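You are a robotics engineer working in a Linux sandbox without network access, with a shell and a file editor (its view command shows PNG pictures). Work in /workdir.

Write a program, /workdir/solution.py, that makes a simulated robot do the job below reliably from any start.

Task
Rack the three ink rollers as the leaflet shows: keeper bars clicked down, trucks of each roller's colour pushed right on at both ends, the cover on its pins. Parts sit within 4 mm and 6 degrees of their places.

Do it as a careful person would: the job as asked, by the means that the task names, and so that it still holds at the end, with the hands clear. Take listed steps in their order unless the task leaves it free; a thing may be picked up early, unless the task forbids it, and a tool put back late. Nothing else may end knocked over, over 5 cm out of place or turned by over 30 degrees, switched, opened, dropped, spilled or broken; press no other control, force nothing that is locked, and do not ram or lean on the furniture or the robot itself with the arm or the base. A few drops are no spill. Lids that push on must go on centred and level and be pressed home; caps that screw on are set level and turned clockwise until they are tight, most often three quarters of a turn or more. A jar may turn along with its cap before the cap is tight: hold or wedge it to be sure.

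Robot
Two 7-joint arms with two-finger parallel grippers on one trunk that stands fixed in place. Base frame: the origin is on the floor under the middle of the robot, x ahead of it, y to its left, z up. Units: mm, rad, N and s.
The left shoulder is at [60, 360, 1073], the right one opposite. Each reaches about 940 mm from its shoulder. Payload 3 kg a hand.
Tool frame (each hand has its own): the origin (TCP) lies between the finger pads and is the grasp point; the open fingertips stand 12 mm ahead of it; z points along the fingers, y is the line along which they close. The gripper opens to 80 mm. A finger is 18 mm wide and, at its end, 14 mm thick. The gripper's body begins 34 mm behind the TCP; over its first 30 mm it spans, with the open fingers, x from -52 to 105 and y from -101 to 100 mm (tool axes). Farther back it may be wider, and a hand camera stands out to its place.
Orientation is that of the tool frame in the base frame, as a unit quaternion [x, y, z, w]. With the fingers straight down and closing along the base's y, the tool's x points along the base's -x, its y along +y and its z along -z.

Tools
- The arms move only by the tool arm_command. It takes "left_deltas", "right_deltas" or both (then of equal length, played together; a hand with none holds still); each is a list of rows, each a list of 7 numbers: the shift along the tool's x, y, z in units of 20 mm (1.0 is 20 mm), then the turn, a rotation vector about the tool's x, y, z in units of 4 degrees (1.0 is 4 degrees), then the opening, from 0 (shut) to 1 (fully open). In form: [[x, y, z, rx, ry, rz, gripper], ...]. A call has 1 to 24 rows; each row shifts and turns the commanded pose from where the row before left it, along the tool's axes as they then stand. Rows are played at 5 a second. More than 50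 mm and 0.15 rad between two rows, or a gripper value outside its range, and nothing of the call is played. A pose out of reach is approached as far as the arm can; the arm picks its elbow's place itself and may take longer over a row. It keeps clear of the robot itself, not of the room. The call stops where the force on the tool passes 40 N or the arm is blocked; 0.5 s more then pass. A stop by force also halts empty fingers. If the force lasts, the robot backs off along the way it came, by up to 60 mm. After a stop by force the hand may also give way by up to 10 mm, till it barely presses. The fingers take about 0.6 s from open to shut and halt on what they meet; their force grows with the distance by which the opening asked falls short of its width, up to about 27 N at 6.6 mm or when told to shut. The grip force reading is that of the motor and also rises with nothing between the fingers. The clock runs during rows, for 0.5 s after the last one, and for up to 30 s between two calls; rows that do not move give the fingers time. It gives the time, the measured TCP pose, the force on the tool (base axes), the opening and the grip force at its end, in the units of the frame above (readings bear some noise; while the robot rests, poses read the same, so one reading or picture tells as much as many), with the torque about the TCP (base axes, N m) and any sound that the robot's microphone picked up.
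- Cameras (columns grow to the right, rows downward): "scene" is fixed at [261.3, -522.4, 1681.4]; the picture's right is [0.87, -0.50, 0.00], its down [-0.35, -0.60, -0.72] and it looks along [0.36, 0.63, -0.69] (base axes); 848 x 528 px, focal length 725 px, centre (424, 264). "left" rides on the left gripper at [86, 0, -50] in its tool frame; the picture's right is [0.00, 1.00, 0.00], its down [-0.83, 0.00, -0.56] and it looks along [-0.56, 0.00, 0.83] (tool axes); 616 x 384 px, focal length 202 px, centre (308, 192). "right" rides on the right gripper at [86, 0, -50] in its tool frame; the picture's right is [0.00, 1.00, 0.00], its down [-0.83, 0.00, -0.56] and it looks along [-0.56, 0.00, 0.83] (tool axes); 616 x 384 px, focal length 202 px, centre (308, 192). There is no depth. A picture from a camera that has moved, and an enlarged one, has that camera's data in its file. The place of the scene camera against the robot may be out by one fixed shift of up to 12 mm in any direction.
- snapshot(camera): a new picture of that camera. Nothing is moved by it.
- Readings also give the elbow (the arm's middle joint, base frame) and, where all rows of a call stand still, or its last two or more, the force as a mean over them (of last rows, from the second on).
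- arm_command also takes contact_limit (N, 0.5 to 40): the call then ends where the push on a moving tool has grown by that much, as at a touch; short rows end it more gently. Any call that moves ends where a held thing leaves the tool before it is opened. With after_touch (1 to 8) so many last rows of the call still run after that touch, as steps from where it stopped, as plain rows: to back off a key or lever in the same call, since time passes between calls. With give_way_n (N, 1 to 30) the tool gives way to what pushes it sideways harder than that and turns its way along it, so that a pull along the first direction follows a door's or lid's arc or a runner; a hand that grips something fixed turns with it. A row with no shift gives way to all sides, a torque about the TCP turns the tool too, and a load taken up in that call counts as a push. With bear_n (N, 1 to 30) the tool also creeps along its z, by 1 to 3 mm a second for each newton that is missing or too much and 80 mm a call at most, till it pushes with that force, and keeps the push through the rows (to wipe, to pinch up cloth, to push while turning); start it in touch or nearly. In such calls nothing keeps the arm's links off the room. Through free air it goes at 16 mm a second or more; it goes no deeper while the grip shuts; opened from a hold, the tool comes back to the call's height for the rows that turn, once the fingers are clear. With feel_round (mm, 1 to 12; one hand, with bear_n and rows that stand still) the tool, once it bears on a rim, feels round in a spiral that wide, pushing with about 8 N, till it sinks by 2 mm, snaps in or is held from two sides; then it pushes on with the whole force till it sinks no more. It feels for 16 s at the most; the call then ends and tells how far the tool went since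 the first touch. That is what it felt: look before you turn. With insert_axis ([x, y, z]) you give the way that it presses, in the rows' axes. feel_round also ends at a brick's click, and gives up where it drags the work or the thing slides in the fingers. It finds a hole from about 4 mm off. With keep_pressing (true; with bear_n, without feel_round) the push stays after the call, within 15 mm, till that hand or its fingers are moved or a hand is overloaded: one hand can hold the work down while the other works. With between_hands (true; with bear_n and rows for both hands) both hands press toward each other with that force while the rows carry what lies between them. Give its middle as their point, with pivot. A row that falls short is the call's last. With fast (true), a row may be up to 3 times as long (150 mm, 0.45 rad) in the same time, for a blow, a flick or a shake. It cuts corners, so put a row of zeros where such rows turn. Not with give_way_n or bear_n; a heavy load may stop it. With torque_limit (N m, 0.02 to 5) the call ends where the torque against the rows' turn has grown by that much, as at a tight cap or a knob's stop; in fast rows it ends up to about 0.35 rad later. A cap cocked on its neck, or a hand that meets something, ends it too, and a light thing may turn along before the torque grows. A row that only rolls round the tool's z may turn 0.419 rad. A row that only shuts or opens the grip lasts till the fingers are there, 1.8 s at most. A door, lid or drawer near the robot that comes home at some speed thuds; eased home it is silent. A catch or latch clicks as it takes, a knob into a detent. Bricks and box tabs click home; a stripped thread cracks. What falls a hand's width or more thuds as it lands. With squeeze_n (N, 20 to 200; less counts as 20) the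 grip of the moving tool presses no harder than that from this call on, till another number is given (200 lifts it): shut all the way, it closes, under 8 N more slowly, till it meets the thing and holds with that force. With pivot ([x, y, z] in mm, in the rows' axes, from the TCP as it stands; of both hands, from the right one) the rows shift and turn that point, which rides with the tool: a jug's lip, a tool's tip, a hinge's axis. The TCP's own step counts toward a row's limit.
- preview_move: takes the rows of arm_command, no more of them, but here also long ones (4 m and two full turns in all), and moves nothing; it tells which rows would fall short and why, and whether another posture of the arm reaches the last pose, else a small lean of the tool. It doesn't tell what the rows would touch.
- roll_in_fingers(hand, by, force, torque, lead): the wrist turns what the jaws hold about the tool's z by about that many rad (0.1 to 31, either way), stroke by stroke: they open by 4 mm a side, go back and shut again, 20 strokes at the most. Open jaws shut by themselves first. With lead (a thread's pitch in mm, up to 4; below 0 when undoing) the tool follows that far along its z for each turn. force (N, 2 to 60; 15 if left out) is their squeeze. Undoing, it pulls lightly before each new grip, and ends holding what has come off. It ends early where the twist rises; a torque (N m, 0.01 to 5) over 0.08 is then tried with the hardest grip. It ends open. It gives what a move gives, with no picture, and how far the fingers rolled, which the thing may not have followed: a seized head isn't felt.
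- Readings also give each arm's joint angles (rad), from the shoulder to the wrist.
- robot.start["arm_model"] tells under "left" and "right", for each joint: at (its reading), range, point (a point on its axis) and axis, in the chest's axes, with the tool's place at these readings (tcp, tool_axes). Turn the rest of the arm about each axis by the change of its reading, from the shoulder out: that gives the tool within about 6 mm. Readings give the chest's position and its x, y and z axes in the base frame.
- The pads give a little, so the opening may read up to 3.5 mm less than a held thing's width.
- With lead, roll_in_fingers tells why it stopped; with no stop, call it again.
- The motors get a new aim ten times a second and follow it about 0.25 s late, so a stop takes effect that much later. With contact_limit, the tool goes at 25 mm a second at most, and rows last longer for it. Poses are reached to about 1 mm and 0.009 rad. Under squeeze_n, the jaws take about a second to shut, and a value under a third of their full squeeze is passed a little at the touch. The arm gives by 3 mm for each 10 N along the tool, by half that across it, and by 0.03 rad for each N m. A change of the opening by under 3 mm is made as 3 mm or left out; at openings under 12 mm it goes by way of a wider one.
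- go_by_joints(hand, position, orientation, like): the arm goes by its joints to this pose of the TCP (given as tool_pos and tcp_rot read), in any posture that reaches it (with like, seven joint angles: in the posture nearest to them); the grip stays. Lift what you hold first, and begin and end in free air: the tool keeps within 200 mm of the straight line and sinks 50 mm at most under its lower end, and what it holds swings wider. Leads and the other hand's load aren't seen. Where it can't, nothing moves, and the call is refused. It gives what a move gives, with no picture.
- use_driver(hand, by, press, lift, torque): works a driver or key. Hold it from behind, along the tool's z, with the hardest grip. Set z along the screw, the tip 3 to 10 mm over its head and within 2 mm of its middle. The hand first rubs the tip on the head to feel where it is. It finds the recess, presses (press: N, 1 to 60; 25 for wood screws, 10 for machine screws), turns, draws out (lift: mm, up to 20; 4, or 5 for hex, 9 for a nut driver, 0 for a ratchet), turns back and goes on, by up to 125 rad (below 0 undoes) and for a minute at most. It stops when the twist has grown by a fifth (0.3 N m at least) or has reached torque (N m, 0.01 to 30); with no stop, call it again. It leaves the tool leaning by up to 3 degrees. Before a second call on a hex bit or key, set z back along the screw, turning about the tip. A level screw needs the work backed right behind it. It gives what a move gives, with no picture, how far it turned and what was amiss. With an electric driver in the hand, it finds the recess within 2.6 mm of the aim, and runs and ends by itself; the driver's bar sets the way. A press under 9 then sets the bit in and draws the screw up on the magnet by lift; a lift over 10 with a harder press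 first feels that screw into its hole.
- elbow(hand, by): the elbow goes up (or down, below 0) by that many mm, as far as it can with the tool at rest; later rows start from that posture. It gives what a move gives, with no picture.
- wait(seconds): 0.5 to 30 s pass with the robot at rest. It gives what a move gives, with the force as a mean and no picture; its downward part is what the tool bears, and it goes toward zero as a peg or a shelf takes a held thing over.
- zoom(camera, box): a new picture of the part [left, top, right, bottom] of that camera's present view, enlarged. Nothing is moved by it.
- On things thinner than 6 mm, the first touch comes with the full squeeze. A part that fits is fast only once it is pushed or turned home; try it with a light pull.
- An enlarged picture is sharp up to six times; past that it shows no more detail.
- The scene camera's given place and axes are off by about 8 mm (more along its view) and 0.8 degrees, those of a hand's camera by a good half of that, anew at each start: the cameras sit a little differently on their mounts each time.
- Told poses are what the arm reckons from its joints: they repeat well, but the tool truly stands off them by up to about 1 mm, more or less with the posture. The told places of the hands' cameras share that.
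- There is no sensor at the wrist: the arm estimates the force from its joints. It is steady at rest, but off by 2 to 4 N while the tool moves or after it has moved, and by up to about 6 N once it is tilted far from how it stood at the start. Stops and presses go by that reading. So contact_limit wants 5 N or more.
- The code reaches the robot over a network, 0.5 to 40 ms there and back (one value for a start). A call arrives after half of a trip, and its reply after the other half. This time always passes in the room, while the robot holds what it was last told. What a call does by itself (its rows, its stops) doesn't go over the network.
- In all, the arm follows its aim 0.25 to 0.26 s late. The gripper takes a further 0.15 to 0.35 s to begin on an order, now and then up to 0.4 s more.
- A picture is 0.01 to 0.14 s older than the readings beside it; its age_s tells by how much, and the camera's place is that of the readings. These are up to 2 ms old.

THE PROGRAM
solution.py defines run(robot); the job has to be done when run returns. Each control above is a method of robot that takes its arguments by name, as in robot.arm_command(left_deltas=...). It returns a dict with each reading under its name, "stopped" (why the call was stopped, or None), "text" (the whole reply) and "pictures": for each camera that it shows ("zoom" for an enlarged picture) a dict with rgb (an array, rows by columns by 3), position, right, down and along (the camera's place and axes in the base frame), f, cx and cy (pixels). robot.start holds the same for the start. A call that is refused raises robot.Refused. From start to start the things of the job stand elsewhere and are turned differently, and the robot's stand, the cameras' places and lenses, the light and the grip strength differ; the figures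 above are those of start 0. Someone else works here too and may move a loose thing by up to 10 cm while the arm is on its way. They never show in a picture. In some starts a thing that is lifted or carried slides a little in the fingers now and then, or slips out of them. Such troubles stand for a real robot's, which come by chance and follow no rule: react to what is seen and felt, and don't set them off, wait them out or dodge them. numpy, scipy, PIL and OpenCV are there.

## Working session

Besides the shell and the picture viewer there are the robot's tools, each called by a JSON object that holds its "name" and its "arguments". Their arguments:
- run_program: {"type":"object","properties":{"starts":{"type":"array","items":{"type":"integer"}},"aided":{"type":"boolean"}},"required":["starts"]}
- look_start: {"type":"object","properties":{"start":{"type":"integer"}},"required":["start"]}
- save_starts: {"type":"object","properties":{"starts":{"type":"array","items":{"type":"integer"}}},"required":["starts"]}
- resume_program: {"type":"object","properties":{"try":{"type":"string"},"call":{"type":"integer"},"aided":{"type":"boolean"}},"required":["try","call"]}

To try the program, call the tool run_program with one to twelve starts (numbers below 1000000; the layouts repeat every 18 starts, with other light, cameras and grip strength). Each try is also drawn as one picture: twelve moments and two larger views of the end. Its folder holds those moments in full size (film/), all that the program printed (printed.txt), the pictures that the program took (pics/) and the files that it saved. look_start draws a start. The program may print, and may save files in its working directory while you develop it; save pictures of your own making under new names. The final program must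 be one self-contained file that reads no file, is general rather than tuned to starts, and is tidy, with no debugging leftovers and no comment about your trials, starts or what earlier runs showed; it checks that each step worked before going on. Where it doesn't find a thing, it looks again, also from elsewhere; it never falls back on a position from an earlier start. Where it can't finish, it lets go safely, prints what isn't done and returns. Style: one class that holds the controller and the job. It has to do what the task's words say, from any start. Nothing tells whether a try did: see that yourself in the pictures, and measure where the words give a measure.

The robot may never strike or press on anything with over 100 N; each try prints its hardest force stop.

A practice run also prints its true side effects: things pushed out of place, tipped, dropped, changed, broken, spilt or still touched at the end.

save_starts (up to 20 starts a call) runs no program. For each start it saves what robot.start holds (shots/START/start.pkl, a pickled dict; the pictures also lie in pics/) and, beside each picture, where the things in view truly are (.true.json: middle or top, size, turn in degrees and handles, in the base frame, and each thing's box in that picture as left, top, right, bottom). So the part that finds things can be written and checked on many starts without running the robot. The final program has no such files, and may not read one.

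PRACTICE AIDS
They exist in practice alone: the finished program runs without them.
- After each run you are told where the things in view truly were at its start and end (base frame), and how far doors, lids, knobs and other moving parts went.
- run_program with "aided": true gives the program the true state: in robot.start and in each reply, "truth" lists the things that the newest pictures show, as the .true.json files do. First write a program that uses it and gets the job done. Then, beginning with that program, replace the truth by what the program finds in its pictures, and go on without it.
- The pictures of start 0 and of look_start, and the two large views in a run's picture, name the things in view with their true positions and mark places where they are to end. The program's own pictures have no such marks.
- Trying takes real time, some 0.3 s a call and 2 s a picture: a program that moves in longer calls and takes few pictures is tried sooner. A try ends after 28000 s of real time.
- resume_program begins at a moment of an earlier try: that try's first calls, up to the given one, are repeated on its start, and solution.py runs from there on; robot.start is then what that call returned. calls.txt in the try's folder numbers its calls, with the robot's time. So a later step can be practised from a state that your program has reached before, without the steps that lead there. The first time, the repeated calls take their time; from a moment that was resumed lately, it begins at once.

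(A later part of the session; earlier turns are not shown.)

```bash
cd /workdir; cat src/b_see.py
```

```text
# ---------------------------------------------------------------- pictures

MOUNT = shift(86.2, 0, -50.4) @ turn(z=90) @ turn(x=-34.2)  # a hand camera in its tool's frame
DRAWS = np.random.default_rng(0).normal(size=(1500, 6)) * np.linspace(0, 1.2, 1500)[:, None] ** 0.25


def make_view(picture, hand, tool, gap):
    rgb = np.asarray(picture["rgb"], np.float32)
    return Record(hand=hand, tool=tool, gap=gap, fingers=Record(body=hand_shape(gap), pose=tool), rgb=rgb, f=picture["f"],
                  centre=np.array([picture["cx"], picture["cy"]]) - 0.5, limits=np.array(rgb.shape[1::-1]),
                  tones=cv2.GaussianBlur(16 * np.sqrt(rgb + 4), (0, 0), 0.8))


def pixels(view, points):
    """Where points, given in the camera's frame, are in the picture."""
    return view.centre + view.f * points[:, :2] / np.maximum(points[:, 2:], 1.0)


def sample(image, spots):
    spots = spots.astype(np.float32)
    return cv2.remap(image, spots[..., 0], spots[..., 1], cv2.INTER_LINEAR, borderMode=cv2.BORDER_REPLICATE)


def edge_profiles(view, spots, normals, reach):
    """The contrast across each expected edge, at offsets of half a pixel out to the reach."""
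    offsets = np.arange(-reach - 0.5, reach + 0.6, 0.5)
    across = spots[:, None] + offsets[:, None] * normals[:, None]
    along = (normals[:, ::-1] * (-1, 1))[:, None]
    tones = sum(sample(view.tones, across + step * along) for step in (-2, 0, 2)) / 3
    return offsets[1:-1], norm(tones[:, 2:] - tones[:, :-2], axis=2)


def nearest_edges(offsets, contrast, width):
    """The offset and the weight of the likeliest edge in each profile."""
    middle = contrast[:, 1:-1]
    peaks = (middle >= contrast[:, :-2]) & (middle > contrast[:, 2:]) & (middle > 2.0)
    merit = peaks * np.minimum(middle, 12) * np.exp(-0.5 * (offsets[1:-1] / width[:, None]) ** 2)
    rows, best = np.arange(len(merit)), merit.argmax(1) + 1
    before, peak, after = (contrast[rows, best + step] for step in (-1, 0, 1))
    found = offsets[best] + 0.25 * (before - after) / np.minimum(before - 2 * peak + after, -1e-6)
    seen = merit.max(1) > 0.01
    return np.where(seen, found, 0), seen * np.minimum(peak, 12) / 12


# Mean and scatter of log(R / G), log(B / G) and log(G), all taken against the board's grey.
PAINTS = (("grey", (-0.005, 0.015, -0.1), (0.018, 0.025, 0.28)), ("grey", (0, -0.015, -0.9), (0.02, 0.04, 0.3)),
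          ("wood", (0.19, -0.15, -0.4), (0.05, 0.08, 0.5)), ("green", (-0.08, -0.04, -0.35), (0.03, 0.03, 0.3)),
          ("pale", (0.05, -0.04, 0.42), (0.03, 0.04, 0.22)), ("pale", (0.01, 0.06, 0.5), (0.03, 0.04, 0.22)),
          ("black", (0.038, 0.08, -0.4), (0.018, 0.025, 0.25)), ("black", (0.062, 0.04, -0.85), (0.02, 0.035, 0.25)),
          ("black", (0.075, -0.01, -1.5), (0.03, 0.05, 0.35)), ("brass", (0.23, -0.74, -0.05), (0.06, 0.12, 0.3)),
          ("red", (0.95, -0.04, -0.65), (0.2, 0.1, 0.55)), ("blue", (-0.36, 0.5, -0.45), (0.1, 0.1, 0.45)))
INKS = ("black", "red", "blue")


def shade(rgb, low, high):
    """The typical colour of the pixels between two percentiles of brightness."""
    light = rgb.sum(2)
    return np.median(rgb[(light >= np.percentile(light, low)) & (light <= np.percentile(light, high))], 0)


def paint_map(view, grey):
    """For each pixel, the name of the nearest paint."""
    red, green, blue = np.log((cv2.GaussianBlur(view.rgb, (0, 0), 1.3) + 4) / (grey + 4)).transpose(2, 0, 1)
    tint = np.dstack([red - green, blue - green, green])
    misfit = [(((tint - mean) / scatter) ** 2).sum(2) / 2 + np.log(scatter).sum() for _, mean, scatter in PAINTS]
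    return np.array([name for name, _, _ in PAINTS])[np.argmin(misfit, 0)]


def ink_order(panel):
    """The three inks in the order in which a drawing's rows show them, or None if one is missing."""
    red, green, blue = np.log((panel + 4) / (np.percentile(panel, 90, axis=(0, 1)) + 4)).transpose(2, 0, 1)
    masks = {"red": red - green > 0.5, "blue": blue - red > 0.5, "black": np.max([red, green, blue], 0) < -0.8}
    rows = {}
    for ink, mask in masks.items():
        count, _, stats, centres = cv2.connectedComponentsWithStats(
            cv2.morphologyEx(mask.astype(np.uint8), cv2.MORPH_OPEN, np.ones((3, 3))))
        if count < 2 or stats[1:, 4].max() < 60:
            return None
        rows[ink] = centres[1 + stats[1:, 4].argmax(), 1]
    return sorted(INKS, key=rows.get)


def fill(size, outlines):
    """A mask of the convex hulls of these sets of pixels."""
    mask = np.zeros(size, np.uint8)
    for spots in outlines:
        cv2.fillConvexPoly(mask, cv2.convexHull(np.rint(8 * np.clip(spots, -5000, 5000)).astype(np.int32)), 1, shift=3)
    return mask


def centroid(spots):
    moments = cv2.moments(cv2.convexHull(spots.astype(np.float32)))
    return np.array([moments["m10"], moments["m01"]]) / max(moments["m00"], 1e-6)


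def best_match(evidence, outlines, rim):
    """How well a silhouette matches the evidence (up to 1.5) at its best place, and the shift to there."""
    corner = np.vstack(outlines).min(0) - rim - 1
    inside = fill(np.ceil(np.vstack(outlines).max(0) - corner + rim + 2).astype(int)[::-1],
                  [spots - corner for spots in outlines])
    around = cv2.dilate(inside, np.ones((2 * rim + 1,) * 2)) - inside
    template = (inside / inside.sum() - 0.5 * around / around.sum()).astype(np.float32)
    _, score, _, place = cv2.minMaxLoc(cv2.filter2D(evidence, -1, template, borderType=cv2.BORDER_CONSTANT))
    return score, place - np.array(template.shape[::-1]) // 2 - corner


def headings(rest, first, last, step):
    return [turn(z=yaw) @ rest for yaw in range(first, last, step)]


# The ways a thing can rest on a level top. One pose of each group is tried against its edges.
RESTS = {"rack": [headings(np.eye(4), -88, 90, 4)],
         "roller": [headings(shift(z=14), 0, 180, 4)],
         "truck": [headings(shift(z=14), yaw, yaw + 30, 10) for yaw in range(0, 180, 30)] + [[shift(z=7) @ turn(x=90)]],
         "bar": [headings(rest, 0, 180, 3) for rest in (np.eye(4), shift(-6, 0, 7) @ turn(y=90),
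                                                        shift(6, 0, 7) @ turn(y=-90))],
         "cover": [[turn(z=yaw)] for yaw in range(0, 180, 10)]}
PARTS = [("roller", ink) for ink in INKS] + [("cover", "black"), ("bar", "brass")] + [("truck", ink) for ink in INKS]


def make_thing(kind, colour, pose, state="loose"):
    return Record(kind=kind, colour=colour, pose=pose, state=state, body=SHAPES[kind])


def without(things, thing):
    return [other for other in things if other is not thing]


BENCH = 750.0  # a bench's usual height, where the search for the rack begins
SPREADS = {"rack": (6, 6, 20, 0.3, 0.3, 3), "roller": (2.5, 2.5, 0.8, 0.7, 0.7, 2), "truck": (1.2, 1.2, 1, 2, 2, 10),
           "bar": (2, 2, 1, 0.5, 0.5, 1.5), "cover": (2, 2, 3, 0.5, 0.5, 4)}


# ---------------------------------------------------------------- grasps

TIP = 12.0  # how far the fingertips stand ahead of the tool's origin
ACROSS = turn(z=-90) @ DOWN  # closing along a thing's x, with the camera toward its +y


def grasp(pose, opening, width, cost, final, snug=0.0):
    """A tool pose in a thing's frame, met from `snug` higher up its z. A `final` one can seat the thing."""
    return Record(pose=pose, opening=opening, width=width, cost=cost, final=final, snug=snug)


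def truck_grasps():
    """Over the rim, with the fingers kept back from the face that leads, or over the two faces."""
    grasps = [grasp(shift(z=4.5) @ DOWN, 26, 14, 8, False)]
    for pitch, side in product((0, 8, 16, 24, 30, 36, 43, 50, 65, 80, 90), (1, -1)):
        depth, tilt = min(4.5 + pitch / 10, 6), np.radians(pitch)
        offset = 9 * np.cos(tilt) + (TIP - depth) * np.sin(tilt) - 4.2
        pose = shift(y=side * offset) @ ACROSS @ turn(y=-side * pitch) @ shift(z=-depth)
        grasps.append(grasp(pose, 38, 27.6, pitch / 5, side > 0 and pitch < 30))
    return grasps


def bar_grasps():
    """By the pin, with a corner of the fingers on the bar's top, or by the body beside the pin."""
    grasps = [grasp(shift(side * corner, 0, 12 + out) @ DOWN @ turn(y=side * pitch) @ shift(9 * side, 0, -TIP),
                    22, 6, cost, pitch < 45, 3.0)
              for pitch, corner, out, cost in ((0, 9, 0, 0), (6, 8.5, 0, 2), (12, 7, 0, 4), (20, 5, 0, 7), (80, -2.8, 0, 3),
                                               (90, -4.5, 0, 5), (100, -5, 2.1, 20)) for side in (1, -1)]
    for (roll, width), y, camera, pitch, slack in product(((0, 14), (90, 12)), (-18, 18), (np.eye(4), FLIP), (0, 20), (12, 5)):
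        pose = shift(0, y, 6) @ turn(y=roll) @ shift(z=9 + pitch / 8) @ ACROSS @ camera @ turn(y=pitch)
        grasps.append(grasp(pose, width + slack, width, 14 - slack + pitch / 4, False))
    return grasps


GRASPS = {"truck": truck_grasps(), "bar": bar_grasps(),
          "roller": [grasp(ACROSS @ turn(y=pitch) @ shift(z=-depth), 44, 27.8, depth + abs(pitch), True)
                     for pitch in (0, 12, -12, 25, -25) for depth in (0, 3)],
          "cover": [grasp(shift(z=20) @ turn(z=yaw) @ ACROSS @ turn(y=pitch), 48, 27.2, yaw / 10 + abs(pitch), True)
                    for pitch in (0, 12, -12) for yaw in (0, 90)]}
ASTRIDE = grasp(shift(y=32) @ ACROSS, 16, 0, 0, False)  # beyond a seated truck, a finger on each side of its shaft
# How far a thing may sit off its grasp, along and about the tool's axes.
PLAY = {"truck": (2, 0.3, 2, 0.5, 4, 0.7), "roller": (2, 0.3, 2, 0.5, 2, 0.5),
        "bar": (1.5, 0.3, 1.5, 1, 4, 2), "cover": (1.5, 0.3, 2, 1, 2, 4)}
# How far before its seat a thing is lined up, and for how much of the way it may catch on something.
ENTRY = {"roller": (28, 20), "bar": (12, 8), "truck": (33, 12), "cover": (12, 8)}
# The ways to put a thing down on the table, each with its cost. A tilted thing drops on to its foot when let go.
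# A bar that has to stay on its side doesn't point its pin away from the robot: from there it can't be righted.
PUTS = {"roller": [(0, turn(z=yaw)) for yaw in (0, 90, 180, 270)],
        "cover": [(0, turn(z=yaw)) for yaw in (0, 180)],
        "truck": [(abs(tilt), turn(z=yaw) @ turn(x=tilt)) for tilt in (0, 8, -8, 16, -16) for yaw in (90, 270)],
        "bar": [(abs(tilt) / 3, turn(z=yaw) @ turn(y=tilt)) for tilt in (0, 20, -20, 35, -35) for yaw in (0, 90, 180, 270)]
        + [(70 + abs(yaw) / 9, turn(z=yaw) @ turn(y=-90) @ end) for yaw in (0, 90, -90) for end in (np.eye(4), FLIP)]}


def spun(kind, pose):
    """The pose, and those that a round thing looks the same in when it is rolled about its axis."""
    spins = [0]
    if kind in ("roller", "truck"):
        spins = (0, 8, -8, 16, -16, 25, -25, 34, -34, 43, -43) if abs(pose[2, 1]) < 0.7 else range(0, 360, 15)
    return [pose @ turn(y=spin) for spin in spins]


def twins(kind, pose):
    """The poses in which a thing looks the same as in this one."""
    return spun(kind, pose) + spun(kind, pose @ FLIP)


def lean(pose):
    """The turn that takes straight down to the tool's z."""
    axis = np.cross(-UP, pose[:3, 2])
    return axis / (norm(axis) + 1e-9) * angle(-UP, pose[:3, 2])


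def backed(pose, length):
    """The tool pose drawn back as steeply as it can go in the plane of its fingers."""
    way = UP - pose[2, 1] * pose[:3, 1]
    return shift(*way / norm(way) * length) @ pose


def steps(start, end, step):
    count = max(distance(start, end) / step, norm(rotation_of(inv(start) @ end)) / min(8, step), 1)
    return [blend(start, end, share) for share in np.linspace(0, 1, int(np.ceil(count)) + 1)[1:]]


def cube(centre, half):
    return centre + np.array(half) * np.array(list(product((-1, 1), repeat=3)))


def around(pose, reach, step):
    """Poses shifted about this one on a level grid, the nearest first."""
    grid = product(*(range(-r, r + 1, step) for r in reach))
    return [shift(*pose[:3, :3] @ (x, y, 0)) @ pose for x, y in sorted(grid, key=norm)]


# ---------------------------------------------------------------- the job

HANDS = ("left", "right")
PARK = {"left": shift(380, 450, BENCH + 280) @ DOWN, "right": shift(380, -450, BENCH + 280) @ DOWN}
LOOKOUTS = ((520, 180), (500, 0), (520, 380), (400, 150), (640, 200))
# Places to look down on, in the board's frame: first the board itself, then the table round it.
SWEEP = ((10, 270), (60, 0), (20, -250), (110, -200), (-80, -120), (-240, -250), (-240, 0), (-240, 250),
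         (0, 460), (190, 340), (0, -460), (190, -340))
# Tool places over the rack (x, y, z, yaw, opening) from which a camera is measured.
STATIONS = {"left": ((0, 0, 170, 0, 80), (0, 40, 140, -90, 30), (0, 0, 170, -170, 80)),
            "right": ((-70, -80, 170, 0, 80), (-20, -100, 140, 90, 30))}
# Free places on the table in front of the board, in the board's frame.
SPOTS = {"truck": [(-255, y) for y in (-130, -40, -220, 50, -310, 140)] + [(-335, y) for y in (-130, -40, -220, 50)],
         "other": [(-255, y) for y in (320, 230, 410, 140, 50, -130, -310)]}
# Sideways corrections for a thing that has caught on the way to its seat.
RETRIES = ((0, 0), (0, 0), (0, 1.3), (0, -1.3), (1.3, 0), (-1.3, 0))


def task_list(order):
    """The leaflet's steps, each with its part, its seat in the rack's frame, and the way that it goes in."""
    slots = list(zip(order, (-56, 0, 56)))
    sides = (("left", np.eye(4)), ("right", FLIP))
    tasks = [(f"the {ink} roller", "roller", ink, shift(x, 0, 56)) for ink, x in slots]
    tasks += [(f"the {side} keeper bar", "bar", "brass", facing @ shift(0, 83.5, 66) @ turn(z=90))
              for side, facing in sides]
    tasks += [(f"the {side} {ink} truck", "truck", ink, shift(x, 0, 56) @ facing @ shift(y=97.5))
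              for side, facing in sides for ink, x in slots]
    tasks.append(("the cover", "cover", "black", shift(z=78)))
    return [Record(name=name, kind=kind, colour=colour, seat=seat, thing=None, done=False,
                   way=-seat[:3, 1 if kind == "truck" else 2]) for name, kind, colour, seat in tasks]
```

```bash
cd /workdir; cat src/c_class.py
```

```text
class RollerJob:
    """The controller of both arms, and the job that it does with them."""

    def __init__(self, robot):
        self.robot, self.reading = robot, robot.start
        self.aim = {hand: self.tool(hand) for hand in HANDS}
        self.opening = dict.fromkeys(HANDS, 80.0)
        self.mount = dict.fromkeys(HANDS, MOUNT)
        self.grey = {}
        model = robot.start["arm_model"]
        self.shoulder = {hand: np.add(robot.start["chest position"], model[hand]["point"][0]) for hand in HANDS}
        self.mid_roll = {hand: np.degrees(np.mean(model[hand]["range"][6])) * np.sign(model[hand]["axis"][6][2])
                         for hand in HANDS}
        self.things, self.rack, self.board, self.held = [], None, None, None
        self.tasks, self.clues, self.shunned, self.sounds = [], [], [], []

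    # ------------------------------------------------------------ moving

    def tool(self, hand):
        pose = shift(*self.reading[hand + "_tool_pos"])
        pose[:3, :3] = Rotation.from_quat(self.reading[hand + "_tcp_rot"]).as_matrix()
        return pose

    def gap(self, hand):
        return self.reading[hand + "_finger_gap"]

    def rows(self, hand, poses):
        moves = [inv(last) @ pose for last, pose in zip([self.aim[hand]] + poses, poses)]
        return [[*map(float, move[:3, 3] / 20), *map(float, rotation_of(move) / 4), self.opening[hand] / 80]
                for move in moves]

    def play(self, hand, poses, **options):
        """Take the hand through these poses, one a row. Returns why it stopped early, if it did."""
        stop = None
        while poses and not stop:
            batch, poses = poses[:24], poses[24:]
            self.reading = self.robot.arm_command(**{hand + "_deltas": self.rows(hand, batch)}, **options)
            self.sounds.append(str(self.reading.get("heard") or ""))
            stop = self.reading["stopped"]
            self.aim[hand] = self.tool(hand) if stop else batch[-1]
        held = self.held
        if held and held.hand == hand:
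            held.pose = self.tool(hand) @ held.grip
            if abs(self.gap(hand) - held.width + 1) > 3:
                self.lose(held)
                raise RuntimeError(f"the {held.kind} slipped out of the fingers")
        return stop

    def follow(self, hand, poses):
        """Move through free air, and come to rest at the last pose."""
        stop = self.play(hand, poses + poses[-1:])
        if not stop and distance(self.tool(hand), poses[-1]) > 2.5:
            self.correct(hand, poses[-1], 1.0)
        if stop or distance(self.tool(hand), poses[-1]) > 5:
            self.aim[hand] = self.tool(hand)
            raise RuntimeError(f"the {hand} hand didn't get where it was sent ({stop or 'out of reach'})")

    def correct(self, hand, pose, gain):
        now = self.tool(hand)
        error = np.r_[pose[:3, 3] - now[:3, 3], rotation_of(pose @ inv(now))]
        return self.play(hand, steps(self.aim[hand], nudged(self.aim[hand], gain * error), 20) + [
            nudged(self.aim[hand], gain * error)])

    def line_up(self, hand, pose, span=20.0):
        """Go straight to the pose, and trim until points this far out along the tool's y are true."""
        self.follow(hand, steps(self.aim[hand], pose, 12))
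        ends = [(0, span, 0), (0, -span, 0)]
        for trial in range(7):
            if norm(carry(self.tool(hand), ends) - carry(pose, ends), axis=1).max() < 0.45 + 0.06 * trial:
                break
            self.correct(hand, pose, 0.7)

    def push(self, hand, way, length, limit, step):
        """Go straight on in steps of this size, till the way is done or the push has grown by the limit."""
        return self.play(hand, steps(self.aim[hand], shift(*way * length) @ self.aim[hand], step), contact_limit=limit)

    def set_fingers(self, hand, opening):
        self.opening[hand] = opening
        self.play(hand, [self.aim[hand]] * 3)

    def wrist(self, hand, pose):
        """The middle of the wrist when the tool is at this pose."""
        flange = carry(pose, (0, 0, -207))
        inward = self.shoulder[hand] - flange
        inward -= (inward @ pose[:3, 2]) * pose[:3, 2]
        return flange + 88 * inward / norm(inward)

    def heading(self, hand, pose):
        """The tool's turn about the vertical, counted as the last joint winds, and how far that is off its middle."""
        upright = inv(turn(*lean(pose))) @ pose
        outward = pose[:3, 3] - self.shoulder[hand]
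        middle = np.degrees(np.arctan2(outward[1], outward[0])) + self.mid_roll[hand]
        off = (np.degrees(np.arctan2(-upright[1, 0], -upright[0, 0])) - middle + 180) % 360 - 180
        return middle + off, off

    def strain(self, hand, pose):
        """A cost for the arm's being at this pose, which is infinite out of reach."""
        stretch, tilt = norm(self.wrist(hand, pose) - self.shoulder[hand]), angle(-UP, pose[:3, 2])
        if not 230 < stretch < 710 or tilt > 47 or abs(self.heading(hand, pose)[1]) > 155 - tilt / 3:
            return np.inf
        failures = sum(other == hand and distance(pose, bad) < 10 and norm(rotation_of(inv(bad) @ pose)) < 7
                       for other, bad in self.shunned)
        return tilt / 4 + max(0.0, stretch - 670) / 5 + 25 * failures

    def raised(self, pose):
        """The pose, lifted to where the hand and its load pass over everything."""
        base = self.rack.pose[2, 3] if self.rack else BENCH
        return shift(z=max(0.0, base + 140 + angle(-UP, pose[:3, 2]) - pose[2, 3])) @ pose

    def route(self, hand, start, end, step):
        """Up, across with the wrist turning the way that its joint allows, and down."""
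        if distance(start, end) < 25 and norm(rotation_of(inv(start) @ end)) < 15:
            return steps(start, end, step)
        high_start, high_end = self.raised(start), self.raised(end)
        ends = np.array([np.r_[pose[:3, 3], lean(pose), self.heading(hand, pose)[0]] for pose in (high_start, high_end)])
        change = ends[1] - ends[0]
        count = int(max(norm(change[:3]), 5.5 * (norm(change[3:6]) + abs(change[6]))) / step) + 1
        across = [shift(*v[:3]) @ turn(*v[3:6]) @ turn(z=v[6]) @ DOWN for v in np.linspace(*ends, count + 1)[1:]]
        return steps(start, high_start, step) + across + steps(high_end, end, step)

    def travel(self, hand, pose):
        """Bring the hand to the pose, with the other one out of its way."""
        other = HANDS[hand == "left"]
        if distance(self.aim[other], PARK[other]) > 20:
            self.park(other)
        self.follow(hand, self.route(hand, self.aim[hand], pose, 30 if self.held else 44))

    def park(self, hand):
        self.follow(hand, self.route(hand, self.aim[hand], PARK[hand], 44))

    def reaches(self, hand, poses):
        """Whether the robot itself finds all the way through these poses in reach."""
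        path = [self.aim[hand]]
        for pose in poses:
            legs = self.route(hand, path[-1], pose, 44)
            path += [legs[i] for i in np.unique(np.linspace(0, len(legs) - 1, 7).round().astype(int))[1:]] or legs
        try:
            return "every row is in reach" in self.robot.preview_move(
                **{hand + "_deltas": self.rows(hand, path[1:])})["text"]
        except self.robot.Refused:
            return False

    # ------------------------------------------------------------ measuring

    def look(self, hand, points=None):
        """A picture by the hand's camera, enlarged on these points."""
        tool, box = self.tool(hand), np.array([[0, 0], [616, 384]])
        if points is not None:
            lens = self.robot.start["pictures"][hand]
            spots = pixels(Record(f=lens["f"], centre=np.array([lens["cx"], lens["cy"]])),
                           carry(inv(tool @ self.mount[hand]), points))
            box = np.array([np.clip(spots.min(0), 0, box[1] - 60), np.clip(spots.max(0), 60, box[1])])
        picture = self.robot.zoom(camera=hand, box=[int(round(edge)) for edge in box.ravel()])["pictures"]["zoom"]
        return make_view(picture, hand, tool, self.gap(hand))

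    def camera(self, view):
        return view.tool @ self.mount[view.hand]

    def project(self, view, points):
        return pixels(view, carry(inv(self.camera(view)), points))

    def cast(self, view, spot, height):
        """The point at this height that a pixel shows."""
        camera = self.camera(view)
        ray = camera[:3, :3] @ np.r_[(spot - view.centre) / view.f, 1]
        return camera[:3, 3] + ray * (height - camera[2, 3]) / min(ray[2], -0.05)

    def hidden(self, view, points, thing=None):
        """Which of the points are out of the picture, or behind something other than the thing."""
        camera, spots = self.camera(view), self.project(view, points)
        out = (carry(inv(camera), points)[:, 2] < 10) | (spots < 3).any(1) | (spots > view.limits - 4).any(1)
        for other in [view.fingers] + [t for t in self.things if t.kind not in ("cover", "board") and t is not thing]:
            back, margin = inv(other.pose), 1.2 if other is view.fingers else -0.8
            out[~out] = hides(other.body, carry(back, points[~out]), carry(back, camera[:3, 3]), margin)
        return out

    def trace(self, view, thing, pose):
        """The thing's edges in the picture, and how far they move as the thing or the camera does."""
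        camera, edges = self.camera(view), thing.body.edges
        if thing is not view.fingers:
            eye = carry(inv(pose), camera[:3, 3])
            edges = outline(thing.body, eye)
            edges = edges[~hides(thing.body, edges[:, :3], eye, -0.35) | (thing.kind == "cover") & (edges[:, 2] < 4)]
            edges = edges[~self.hidden(view, carry(pose, edges[:, :3]), thing)]
        relative, back = inv(camera) @ pose, camera[:3, :3].T
        points = carry(relative, edges[:, :3])
        planes = np.cross(points, edges[:, 3:] @ relative[:3, :3].T)
        planes /= norm(planes[:, :2], axis=1, keepdims=True) + 1e-9
        slopes = view.f * planes / points[:, 2:]
        levers = np.radians(np.cross(points - relative[:3, 3], slopes))
        return Record(view=view, spots=pixels(view, points), normals=planes[:, :2],
                      by_thing=np.hstack([slopes @ back, levers @ back]) * (thing is not view.fingers),
                      by_camera=-np.hstack([slopes, np.radians(np.cross(points, slopes))]))

    def fit(self, sights, pose, unsure, play=(0,) * 6, rounds=(1, 0.5, 0.25)):
        """Fit a pose to (view, thing) pairs. Returns it with the share of its edges that are seen there.

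        `unsure` is the doubt about the pose, and `play` how far the camera may be off on its mount.
        Random draws find the neighbourhood in the given rounds, then least squares settle it.
        """
        hand, free = sights[0][0].hand, np.r_[unsure.any(0), play] > 0
        mount, change = self.mount[hand], np.zeros(12)
        for index, size in enumerate((*rounds, 0.4, 0.25, 0.12, 0.06, 0.03)):
            now = nudged(pose, unsure @ change[:6])
            traces = [self.trace(view, thing, view.tool if thing is view.fingers else now) for view, thing in sights]
            traces = [t for t in traces if len(t.spots)]
            if sum(len(t.spots) for t in traces) < 12:
                return pose, 0.0
            slopes = np.vstack([np.hstack([t.by_thing @ unsure, t.by_camera * play]) for t in traces])
            widths = norm(slopes, axis=1) * size
            reach = int(min(2.5 * np.median(widths), 120)) + 4
            profiles = [edge_profiles(t.view, t.spots, t.normals, reach) for t in traces]
            offsets, contrast = profiles[0][0], np.vstack([profile for _, profile in profiles])
            if index < len(rounds):
                merit = maximum_filter1d(np.sqrt(np.clip(contrast - 1.5, 0, 9)), 2 * int(np.median(widths) / 3) + 1)
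                draws = size * np.hstack([DRAWS, DRAWS]) * free
                cells = np.clip(np.rint(2 * (slopes @ draws.T + reach)).astype(int), 0, 4 * reach)
                votes = np.take_along_axis(merit, cells, 1).mean(0)
                change += draws[(votes - 0.01 * ((change + draws) ** 2).sum(1)).argmax()]
            else:
                width = np.clip(widths / 2, 1.5, None)
                found, weight = nearest_edges(offsets, contrast, width)
                step = np.zeros(12)
                for _ in range(4):
                    trust = weight / (1 + (2.5 * (found - slopes @ step) / width) ** 2)
                    step = np.linalg.solve(slopes.T * trust @ slopes + np.eye(12), slopes.T * trust @ found - change)
                change += step
            self.mount[hand] = mount @ nudged(np.eye(4), change[6:] * play)
        scale = np.median([norm(t.by_camera[:, :3], axis=1).mean() for t in traces])
        seen = (weight > 0) & (np.abs(found - slopes @ step) < np.clip(scale / 4, 1, 2))
        weakest = eigh(*(rows.T @ rows + np.eye(6) for rows in (slopes[seen, :6], slopes[:, :6])), eigvals_only=True)[0]
        self.stats = seen.mean(), weakest, len(seen)
        cuts = np.cumsum([0] + [len(t.spots) for t in traces])
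        along = np.concatenate([edge_profiles(t.view, t.spots + found[a:b, None] * t.normals, t.normals[:, ::-1] * (-1, 1), 0)[1][:, 0] for t, a, b in zip(traces, cuts, cuts[1:])])
        peak = np.take_along_axis(contrast, np.clip(np.rint(2 * (found + reach)).astype(int), 0, 4 * reach)[:, None], 1)[:, 0]
        tn = traces[0].view.tones; noise = np.median(norm(tn[::4, 2::4][:, :140] - tn[::4, :-2:4][:, :140], axis=2)) / 2
        self.stats += ((seen, peak, along, slopes[:, :6], noise, np.abs(found - slopes @ step) / np.clip(scale / 4, 1, 2)),)
        return nudged(pose, unsure @ change[:6]), seen.mean()

    def best_fit(self, sights, starts, unsure, enough):
        """The best fit from several starting poses."""
        best = starts[0], 0.0
        for start in starts:
            best = max(best, self.fit(sights, start, unsure), key=lambda result: result[1])
            if best[1] > enough:
                break
        return best

    # ------------------------------------------------------------ finding

    def silhouette(self, view, pose, point_sets):
        return [self.project(view, carry(pose, points)) for points in point_sets]

    def ground(self, point):
        """The height of the board or, beside it, of the table."""
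        x, y, _ = carry(inv(self.board.pose), point)
        return self.board.pose[2, 3] - (0 if abs(x) < 155 and abs(y) < 390 else 12)

    def tops(self, view, spot, kind):
        """The heights that something seen at this pixel may rest on."""
        if self.board is None:
            return [BENCH, BENCH - 40, BENCH + 40]
        base = self.board.pose[2, 3]
        on_rack = [base + height for height in (12, 45, 70)
                   if np.abs(carry(inv(self.rack.pose), self.cast(view, spot, base + height + 10))[:2]).max() < 100]
        x, y, _ = carry(inv(self.board.pose), self.cast(view, spot, base + 20))
        if kind == "roller" and abs(x) < 50 and 184 < y < 364:
            return [base + 7]
        on_rails = [base + 7.5] if kind in ("roller", "cover") else []
        return [self.ground(self.cast(view, spot, base + 10))] + on_rails + on_rack

    def marked(self, view, thing, pose):
        """How plainly (0 to 1) the thing's marks show at this pose."""
        if thing.body.marks is None:
            return 1.0
        first, second = (carry(pose, points) for points in thing.body.marks)
        seen = ~self.hidden(view, first, thing) & ~self.hidden(view, second, thing)
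        if seen.sum() < 4:
            return 0.7
        first, second = (sample(view.tones, self.project(view, points[seen])[None])[0] for points in (first, second))
        usual = np.median(first - second, 0)
        return min(1.0, np.mean((first - second) @ usual > 5 * norm(usual)) / 0.8)

    def sunk(self, thing, pose):
        """Whether the thing would be inside the rack at this pose."""
        return self.board is not None and thing.kind != "rack" and gaps(
            self.rack.body, carry(inv(self.rack.pose) @ pose, thing.body.edges[:, :3])).min() < -3.5

    def guesses(self, view, thing, evidence, blob, top):
        """For each group of resting poses on this top, the one whose silhouette best matches the patch."""
        rows, columns = np.nonzero(blob)
        spot, middle = np.array([columns.mean(), rows.mean()]), np.vstack(thing.body.painted).mean(0)

        def resting(rest, pixel):
            centre = carry(rest, middle)
            return shift(*self.cast(view, pixel, top + centre[2]) - centre) @ rest

        rough = resting(RESTS[thing.kind][0][0], spot)
        depth = (inv(self.camera(view)) @ rough)[2, 3]
        if not 30 < depth < 700 or len(rows) < 0.25 * fill(
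                blob.shape, self.silhouette(view, rough, thing.body.painted)).sum():
            return []
        zoom, margin = min(1.0, depth / view.f), 25 * view.f / depth
        low = np.maximum([columns.min() - margin, rows.min() - margin], 0).astype(int)
        window = cv2.resize(evidence[low[1]:int(rows.max() + margin), low[0]:int(columns.max() + margin)],
                            None, fx=zoom, fy=zoom, interpolation=cv2.INTER_AREA)

        def match(rest):
            pixel, outlines = spot, self.silhouette(view, resting(rest, spot), thing.body.painted)
            for _ in range(2):
                pixel = pixel + spot - centroid(np.vstack(outlines))
                outlines = self.silhouette(view, resting(rest, pixel), thing.body.painted)
            if np.ptp(np.vstack(outlines), axis=0).max() * zoom > 600:
                return 0.0, rough
            score, offset = best_match(window, [(spots - low + 0.5) * zoom - 0.5 for spots in outlines], 3)
            return score, resting(rest, pixel + offset / zoom)

        return [max(map(match, group), key=lambda guess: guess[0]) for group in RESTS[thing.kind]]

    def identify(self, view, thing, evidence, blob):
        """The pose of the thing that best explains a patch of its colour, if any does."""
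        best, best_merit = None, 0.0
        for rank, top in enumerate(self.tops(view, np.argwhere(blob).mean(0)[::-1], thing.kind)):
            guesses = self.guesses(view, thing, evidence, blob, top)
            for score, pose in guesses:
                if score > max(0.7, max(score for score, _ in guesses) - 0.25):
                    unsure, sight = doubt(SPREADS[thing.kind]), pose[:3, 3] - self.camera(view)[:3, 3]
                    unsure[:3, 2] = sight / sight[2] * unsure[2, 2]
                    pose, share = self.fit([(view, thing)], pose, unsure)
                    share *= self.marked(view, thing, pose) * (not self.sunk(thing, pose))
                    merit = share + score / 2 - 0.03 * rank
                    if share > {"rack": 0.6, "cover": 0.68}.get(thing.kind, 0.42) and merit > best_merit:
                        best, best_merit = pose, merit
        return best

    def find(self, view, parts):
        """Add to the known things all others of these kinds and colours that the picture shows whole."""
        paints, size = paint_map(view, self.grey[view.hand]), view.rgb.shape[:2]

        def covered(pose, point_sets):
            return cv2.dilate(fill(size, self.silhouette(view, pose, point_sets)), np.ones((5, 5))) > 0

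        unseen = covered(view.tool, [corners(solid) for solid in finger_solids(view.gap)])
        for other in self.things:
            if other.kind not in ("rack", "board") and (carry(inv(self.camera(view)) @ other.pose,
                                                              other.body.points)[:, 2] > 0).any():
                unseen |= covered(other.pose, other.body.painted)
        found = []
        for kind, colour in parts:
            tried = np.zeros(size, bool)
            while True:
                patches = ((paints == colour) & ~unseen & ~tried).astype(np.uint8)
                count, labels, stats, _ = cv2.connectedComponentsWithStats(
                    cv2.morphologyEx(patches, cv2.MORPH_OPEN, np.ones((3, 3))))
                if count < 2 or stats[1:, 4].max() < 60:
                    break
                blob, thing = labels == 1 + stats[1:, 4].argmax(), make_thing(kind, colour, None)
                if not (blob[[0, -1]].any() or blob[:, [0, -1]].any()):
                    evidence = np.where(unseen, 0, np.where(paints == colour, 1, -1)).astype(np.float32)
                    thing.pose = self.identify(view, thing, evidence, blob)
                if thing.pose is not None:
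                    found.append(thing)
                    self.things.append(thing)
                    unseen |= covered(thing.pose, thing.body.painted)
                if not (unseen & blob).any():
                    tried |= blob
        return found

    def forget(self, thing):
        self.things = without(self.things, thing)

    def lose(self, thing):
        """Note that the thing is no longer where it was thought to be."""
        self.forget(thing)
        self.clues.insert(0, thing.pose[:3, 3])
        self.held = None if self.held is thing else self.held

    def shows(self, view, paints, thing):
        """The share of the thing's visible side that has its colour; nan if too little of it is in sight."""
        points = carry(thing.pose, thing.body.centres[0] + 0.65 * (skin(thing.body.solids[0], 5) - thing.body.centres[0]))
        seen = ~self.hidden(view, points, thing)
        columns, rows = np.rint(self.project(view, points[seen])).astype(int).T
        return np.mean(paints[rows, columns] == thing.colour) if seen.mean() > 0.5 else np.nan

    def refresh(self, view):
        """Drop the loose things that the picture contradicts, and add those that are new in it."""
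        paints = paint_map(view, self.grey[view.hand])
        for thing in list(self.things):
            if thing.state == "loose" and self.shows(view, paints, thing) < 0.55:
                self.lose(thing)
        return self.find(view, [part for part in PARTS if self.wanted(*part)])

    def wanted(self, kind, colour):
        return any((task.kind, task.colour, task.thing) == (kind, colour, None) for task in self.tasks)

    def loose(self, kind, colour):
        return [t for t in self.things if (t.kind, t.colour, t.state) == (kind, colour, "loose")]

    def within_reach(self, hand, pose):
        """The pose, drawn toward the shoulder and turned till the arm is at ease in it."""
        inward = (self.shoulder[hand] - pose[:3, 3]) * (1, 1, 0)
        poses = (shift(*inward / norm(inward) * back) @ pose @ turn(z=twist)
                 for twist in (0, 30, -30, 60, -60) for back in range(0, 400, 20))
        ease = 3 + angle(-UP, pose[:3, 2]) / 4
        return next((near for near in poses if self.strain(hand, near) < ease), PARK[hand])

    def survey(self, point, yaw=0.0):
        """Look down on the point with the nearer hand, and note the loose parts round it."""
        hand, height = HANDS[int(point[1] < 0)], self.board.pose[2, 3]
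        self.opening[hand] = 80.0
        self.travel(hand, self.within_reach(
            hand, shift(*point[:2], height + 240) @ turn(z=yaw if hand == "right" else -yaw) @ DOWN))
        self.refresh(self.look(hand, cube((*point[:2], height + 10), (165, 165, 20))))

    def search(self, kind, colour):
        """Look for a part where things were last lost, then all over the board and round it, from several sides."""
        places = carry(self.board.pose, [(x, y, 0) for x, y in SWEEP])
        for yaw, point in [*product((0, 90, -90), self.clues[:3]), *product((0, 80), places)]:
            self.survey(point, yaw)
            if self.loose(kind, colour):
                return True
        return False

    # ------------------------------------------------------------ getting ready

    def find_rack(self):
        """Look for the rack from high up, at one place after another."""
        self.opening["left"] = 80.0
        for x, y in LOOKOUTS:
            self.travel("left", shift(x, y, BENCH + 300) @ DOWN)
            view = self.look("left")
            if self.board is None:
                self.grey["left"] = shade(view.rgb, 94, 99) / np.exp((0.55, 0.5, 0.48))
            self.forget(self.rack)
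            for rack in self.find(view, [("rack", "pale")]):
                self.rack, rack.state = rack, "fixed"
                return view
        raise RuntimeError("the rack isn't to be seen")

    def look_at_rack(self, hand):
        return self.look(hand, carry(self.rack.pose, cube((0, 0, 40), (112, 122, 42))))

    def calibrate(self, hand):
        """Measure how the hand's camera sits, from its fingers and from several sides of the rack."""
        sights, fingers = [], []
        for x, y, z, yaw, self.opening[hand] in STATIONS[hand]:
            self.travel(hand, self.within_reach(hand, self.rack.pose @ shift(x, y, z) @ turn(z=yaw) @ DOWN))
            sights.append((self.look_at_rack(hand), self.rack))
            if len(fingers) < 2:
                view = self.look(hand, carry(self.tool(hand), cube((0, 0, 2), (16, self.gap(hand) / 2 + 28, 18))))
                fingers.append((view, view.fingers))
        mounts = []
        for guess in sorted(product(range(-16, 17, 4), range(-12, 13, 4), range(-14, 15, 7)), key=norm):
            self.mount[hand] = MOUNT @ shift(*guess)
            mounts.append((self.fit(fingers, np.eye(4), doubt(0), (2, 2, 3, 0.1, 0.1, 0.3))[1], self.mount[hand]))
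            if mounts[-1][0] > 0.7:
                break
        self.mount[hand] = max(mounts, key=lambda result: result[0])[1]
        starts = [shift(z=z) @ pose for pose in around(self.rack.pose, (20, 20), 10) for z in (0, -10, 10)]
        pose, share = self.best_fit(sights[:1], starts, doubt((5, 5, 4, 0.3, 0.3, 2)), 0.55)
        for _ in range(2):
            pose, share = self.fit(sights + fingers, pose, doubt((3, 3, 3, 0.1, 0.1, 0.5)),
                                   (1.5, 1.5, 1.5, 0.7, 0.7, 0.7), ())
        if min(self.fit([sight], pose, doubt(0), rounds=())[1] for sight in sights) < 0.5:
            raise RuntimeError(f"the {hand} camera's views of the rack don't agree")
        self.rack.pose = shift(*pose[:3, 3]) @ turn(z=rotation_of(pose)[2])

    def find_board(self, view):
        board = make_thing("board", "grey", None, "fixed")
        board.pose, share = self.best_fit([(view, board)], around(self.rack.pose @ shift(45), (100, 100), 20),
                                          doubt((8, 8, 0.5, 0.1, 0.1, 2)), 0.7)
        if share < 0.5:
            raise RuntimeError("the board isn't to be seen")
        self.forget(self.board)
        self.board = board
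        self.things.append(board)

    def learn_grey(self, view):
        """Note how the board looks to this camera."""
        points = carry(self.board.pose, list(product(range(-140, 141, 10), range(-370, 371, 10), [0])))
        spots = self.project(view, points[~self.hidden(view, points, self.board)])
        self.grey[view.hand] = shade(sample(view.rgb, spots[None]), 65, 85)

    def read_leaflet(self):
        """The rollers' colours from front to rear, as the leaflet's second step draws them."""
        leaflet = make_thing("leaflet", "pale", None, "fixed")
        usual = self.board.pose @ shift(177, -25, -6)
        for back, side in ((0, 0), (60, 60), (60, -60)):
            self.travel("left", self.within_reach("left", usual @ shift(-222 - back, side, 346) @ DOWN @ turn(y=-35)))
            view = self.look("left", carry(usual, [(x, y, z) for x, z in ((-25, -15), (170, 280)) for y in (-300, 300)]))
            starts = [pose @ turn(y=-60) for pose in around(usual, (20, 140), 20)]
            leaflet.pose, share = self.best_fit([(view, leaflet)], starts, doubt((8, 12, 3, 0.2, 3, 1.5)), 0.8)
            panel = carry(leaflet.pose, list(product(range(165, 246), range(95), [0])))
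            order = ink_order(sample(view.rgb, self.project(view, panel).reshape(81, 95, 2)))
            if share > 0.6 and order:
                self.things.append(leaflet)
                return order
        raise RuntimeError("the leaflet can't be read")

    def get_ready(self):
        """Find the rack, the board and the leaflet, and measure both cameras."""
        self.things, self.rack, self.board = [], None, None
        view = self.find_rack()
        self.calibrate("left")
        self.find_board(view)
        self.learn_grey(view)
        order = self.read_leaflet()
        self.calibrate("right")
        self.learn_grey(self.look("right"))
        self.tasks = task_list(order)
```

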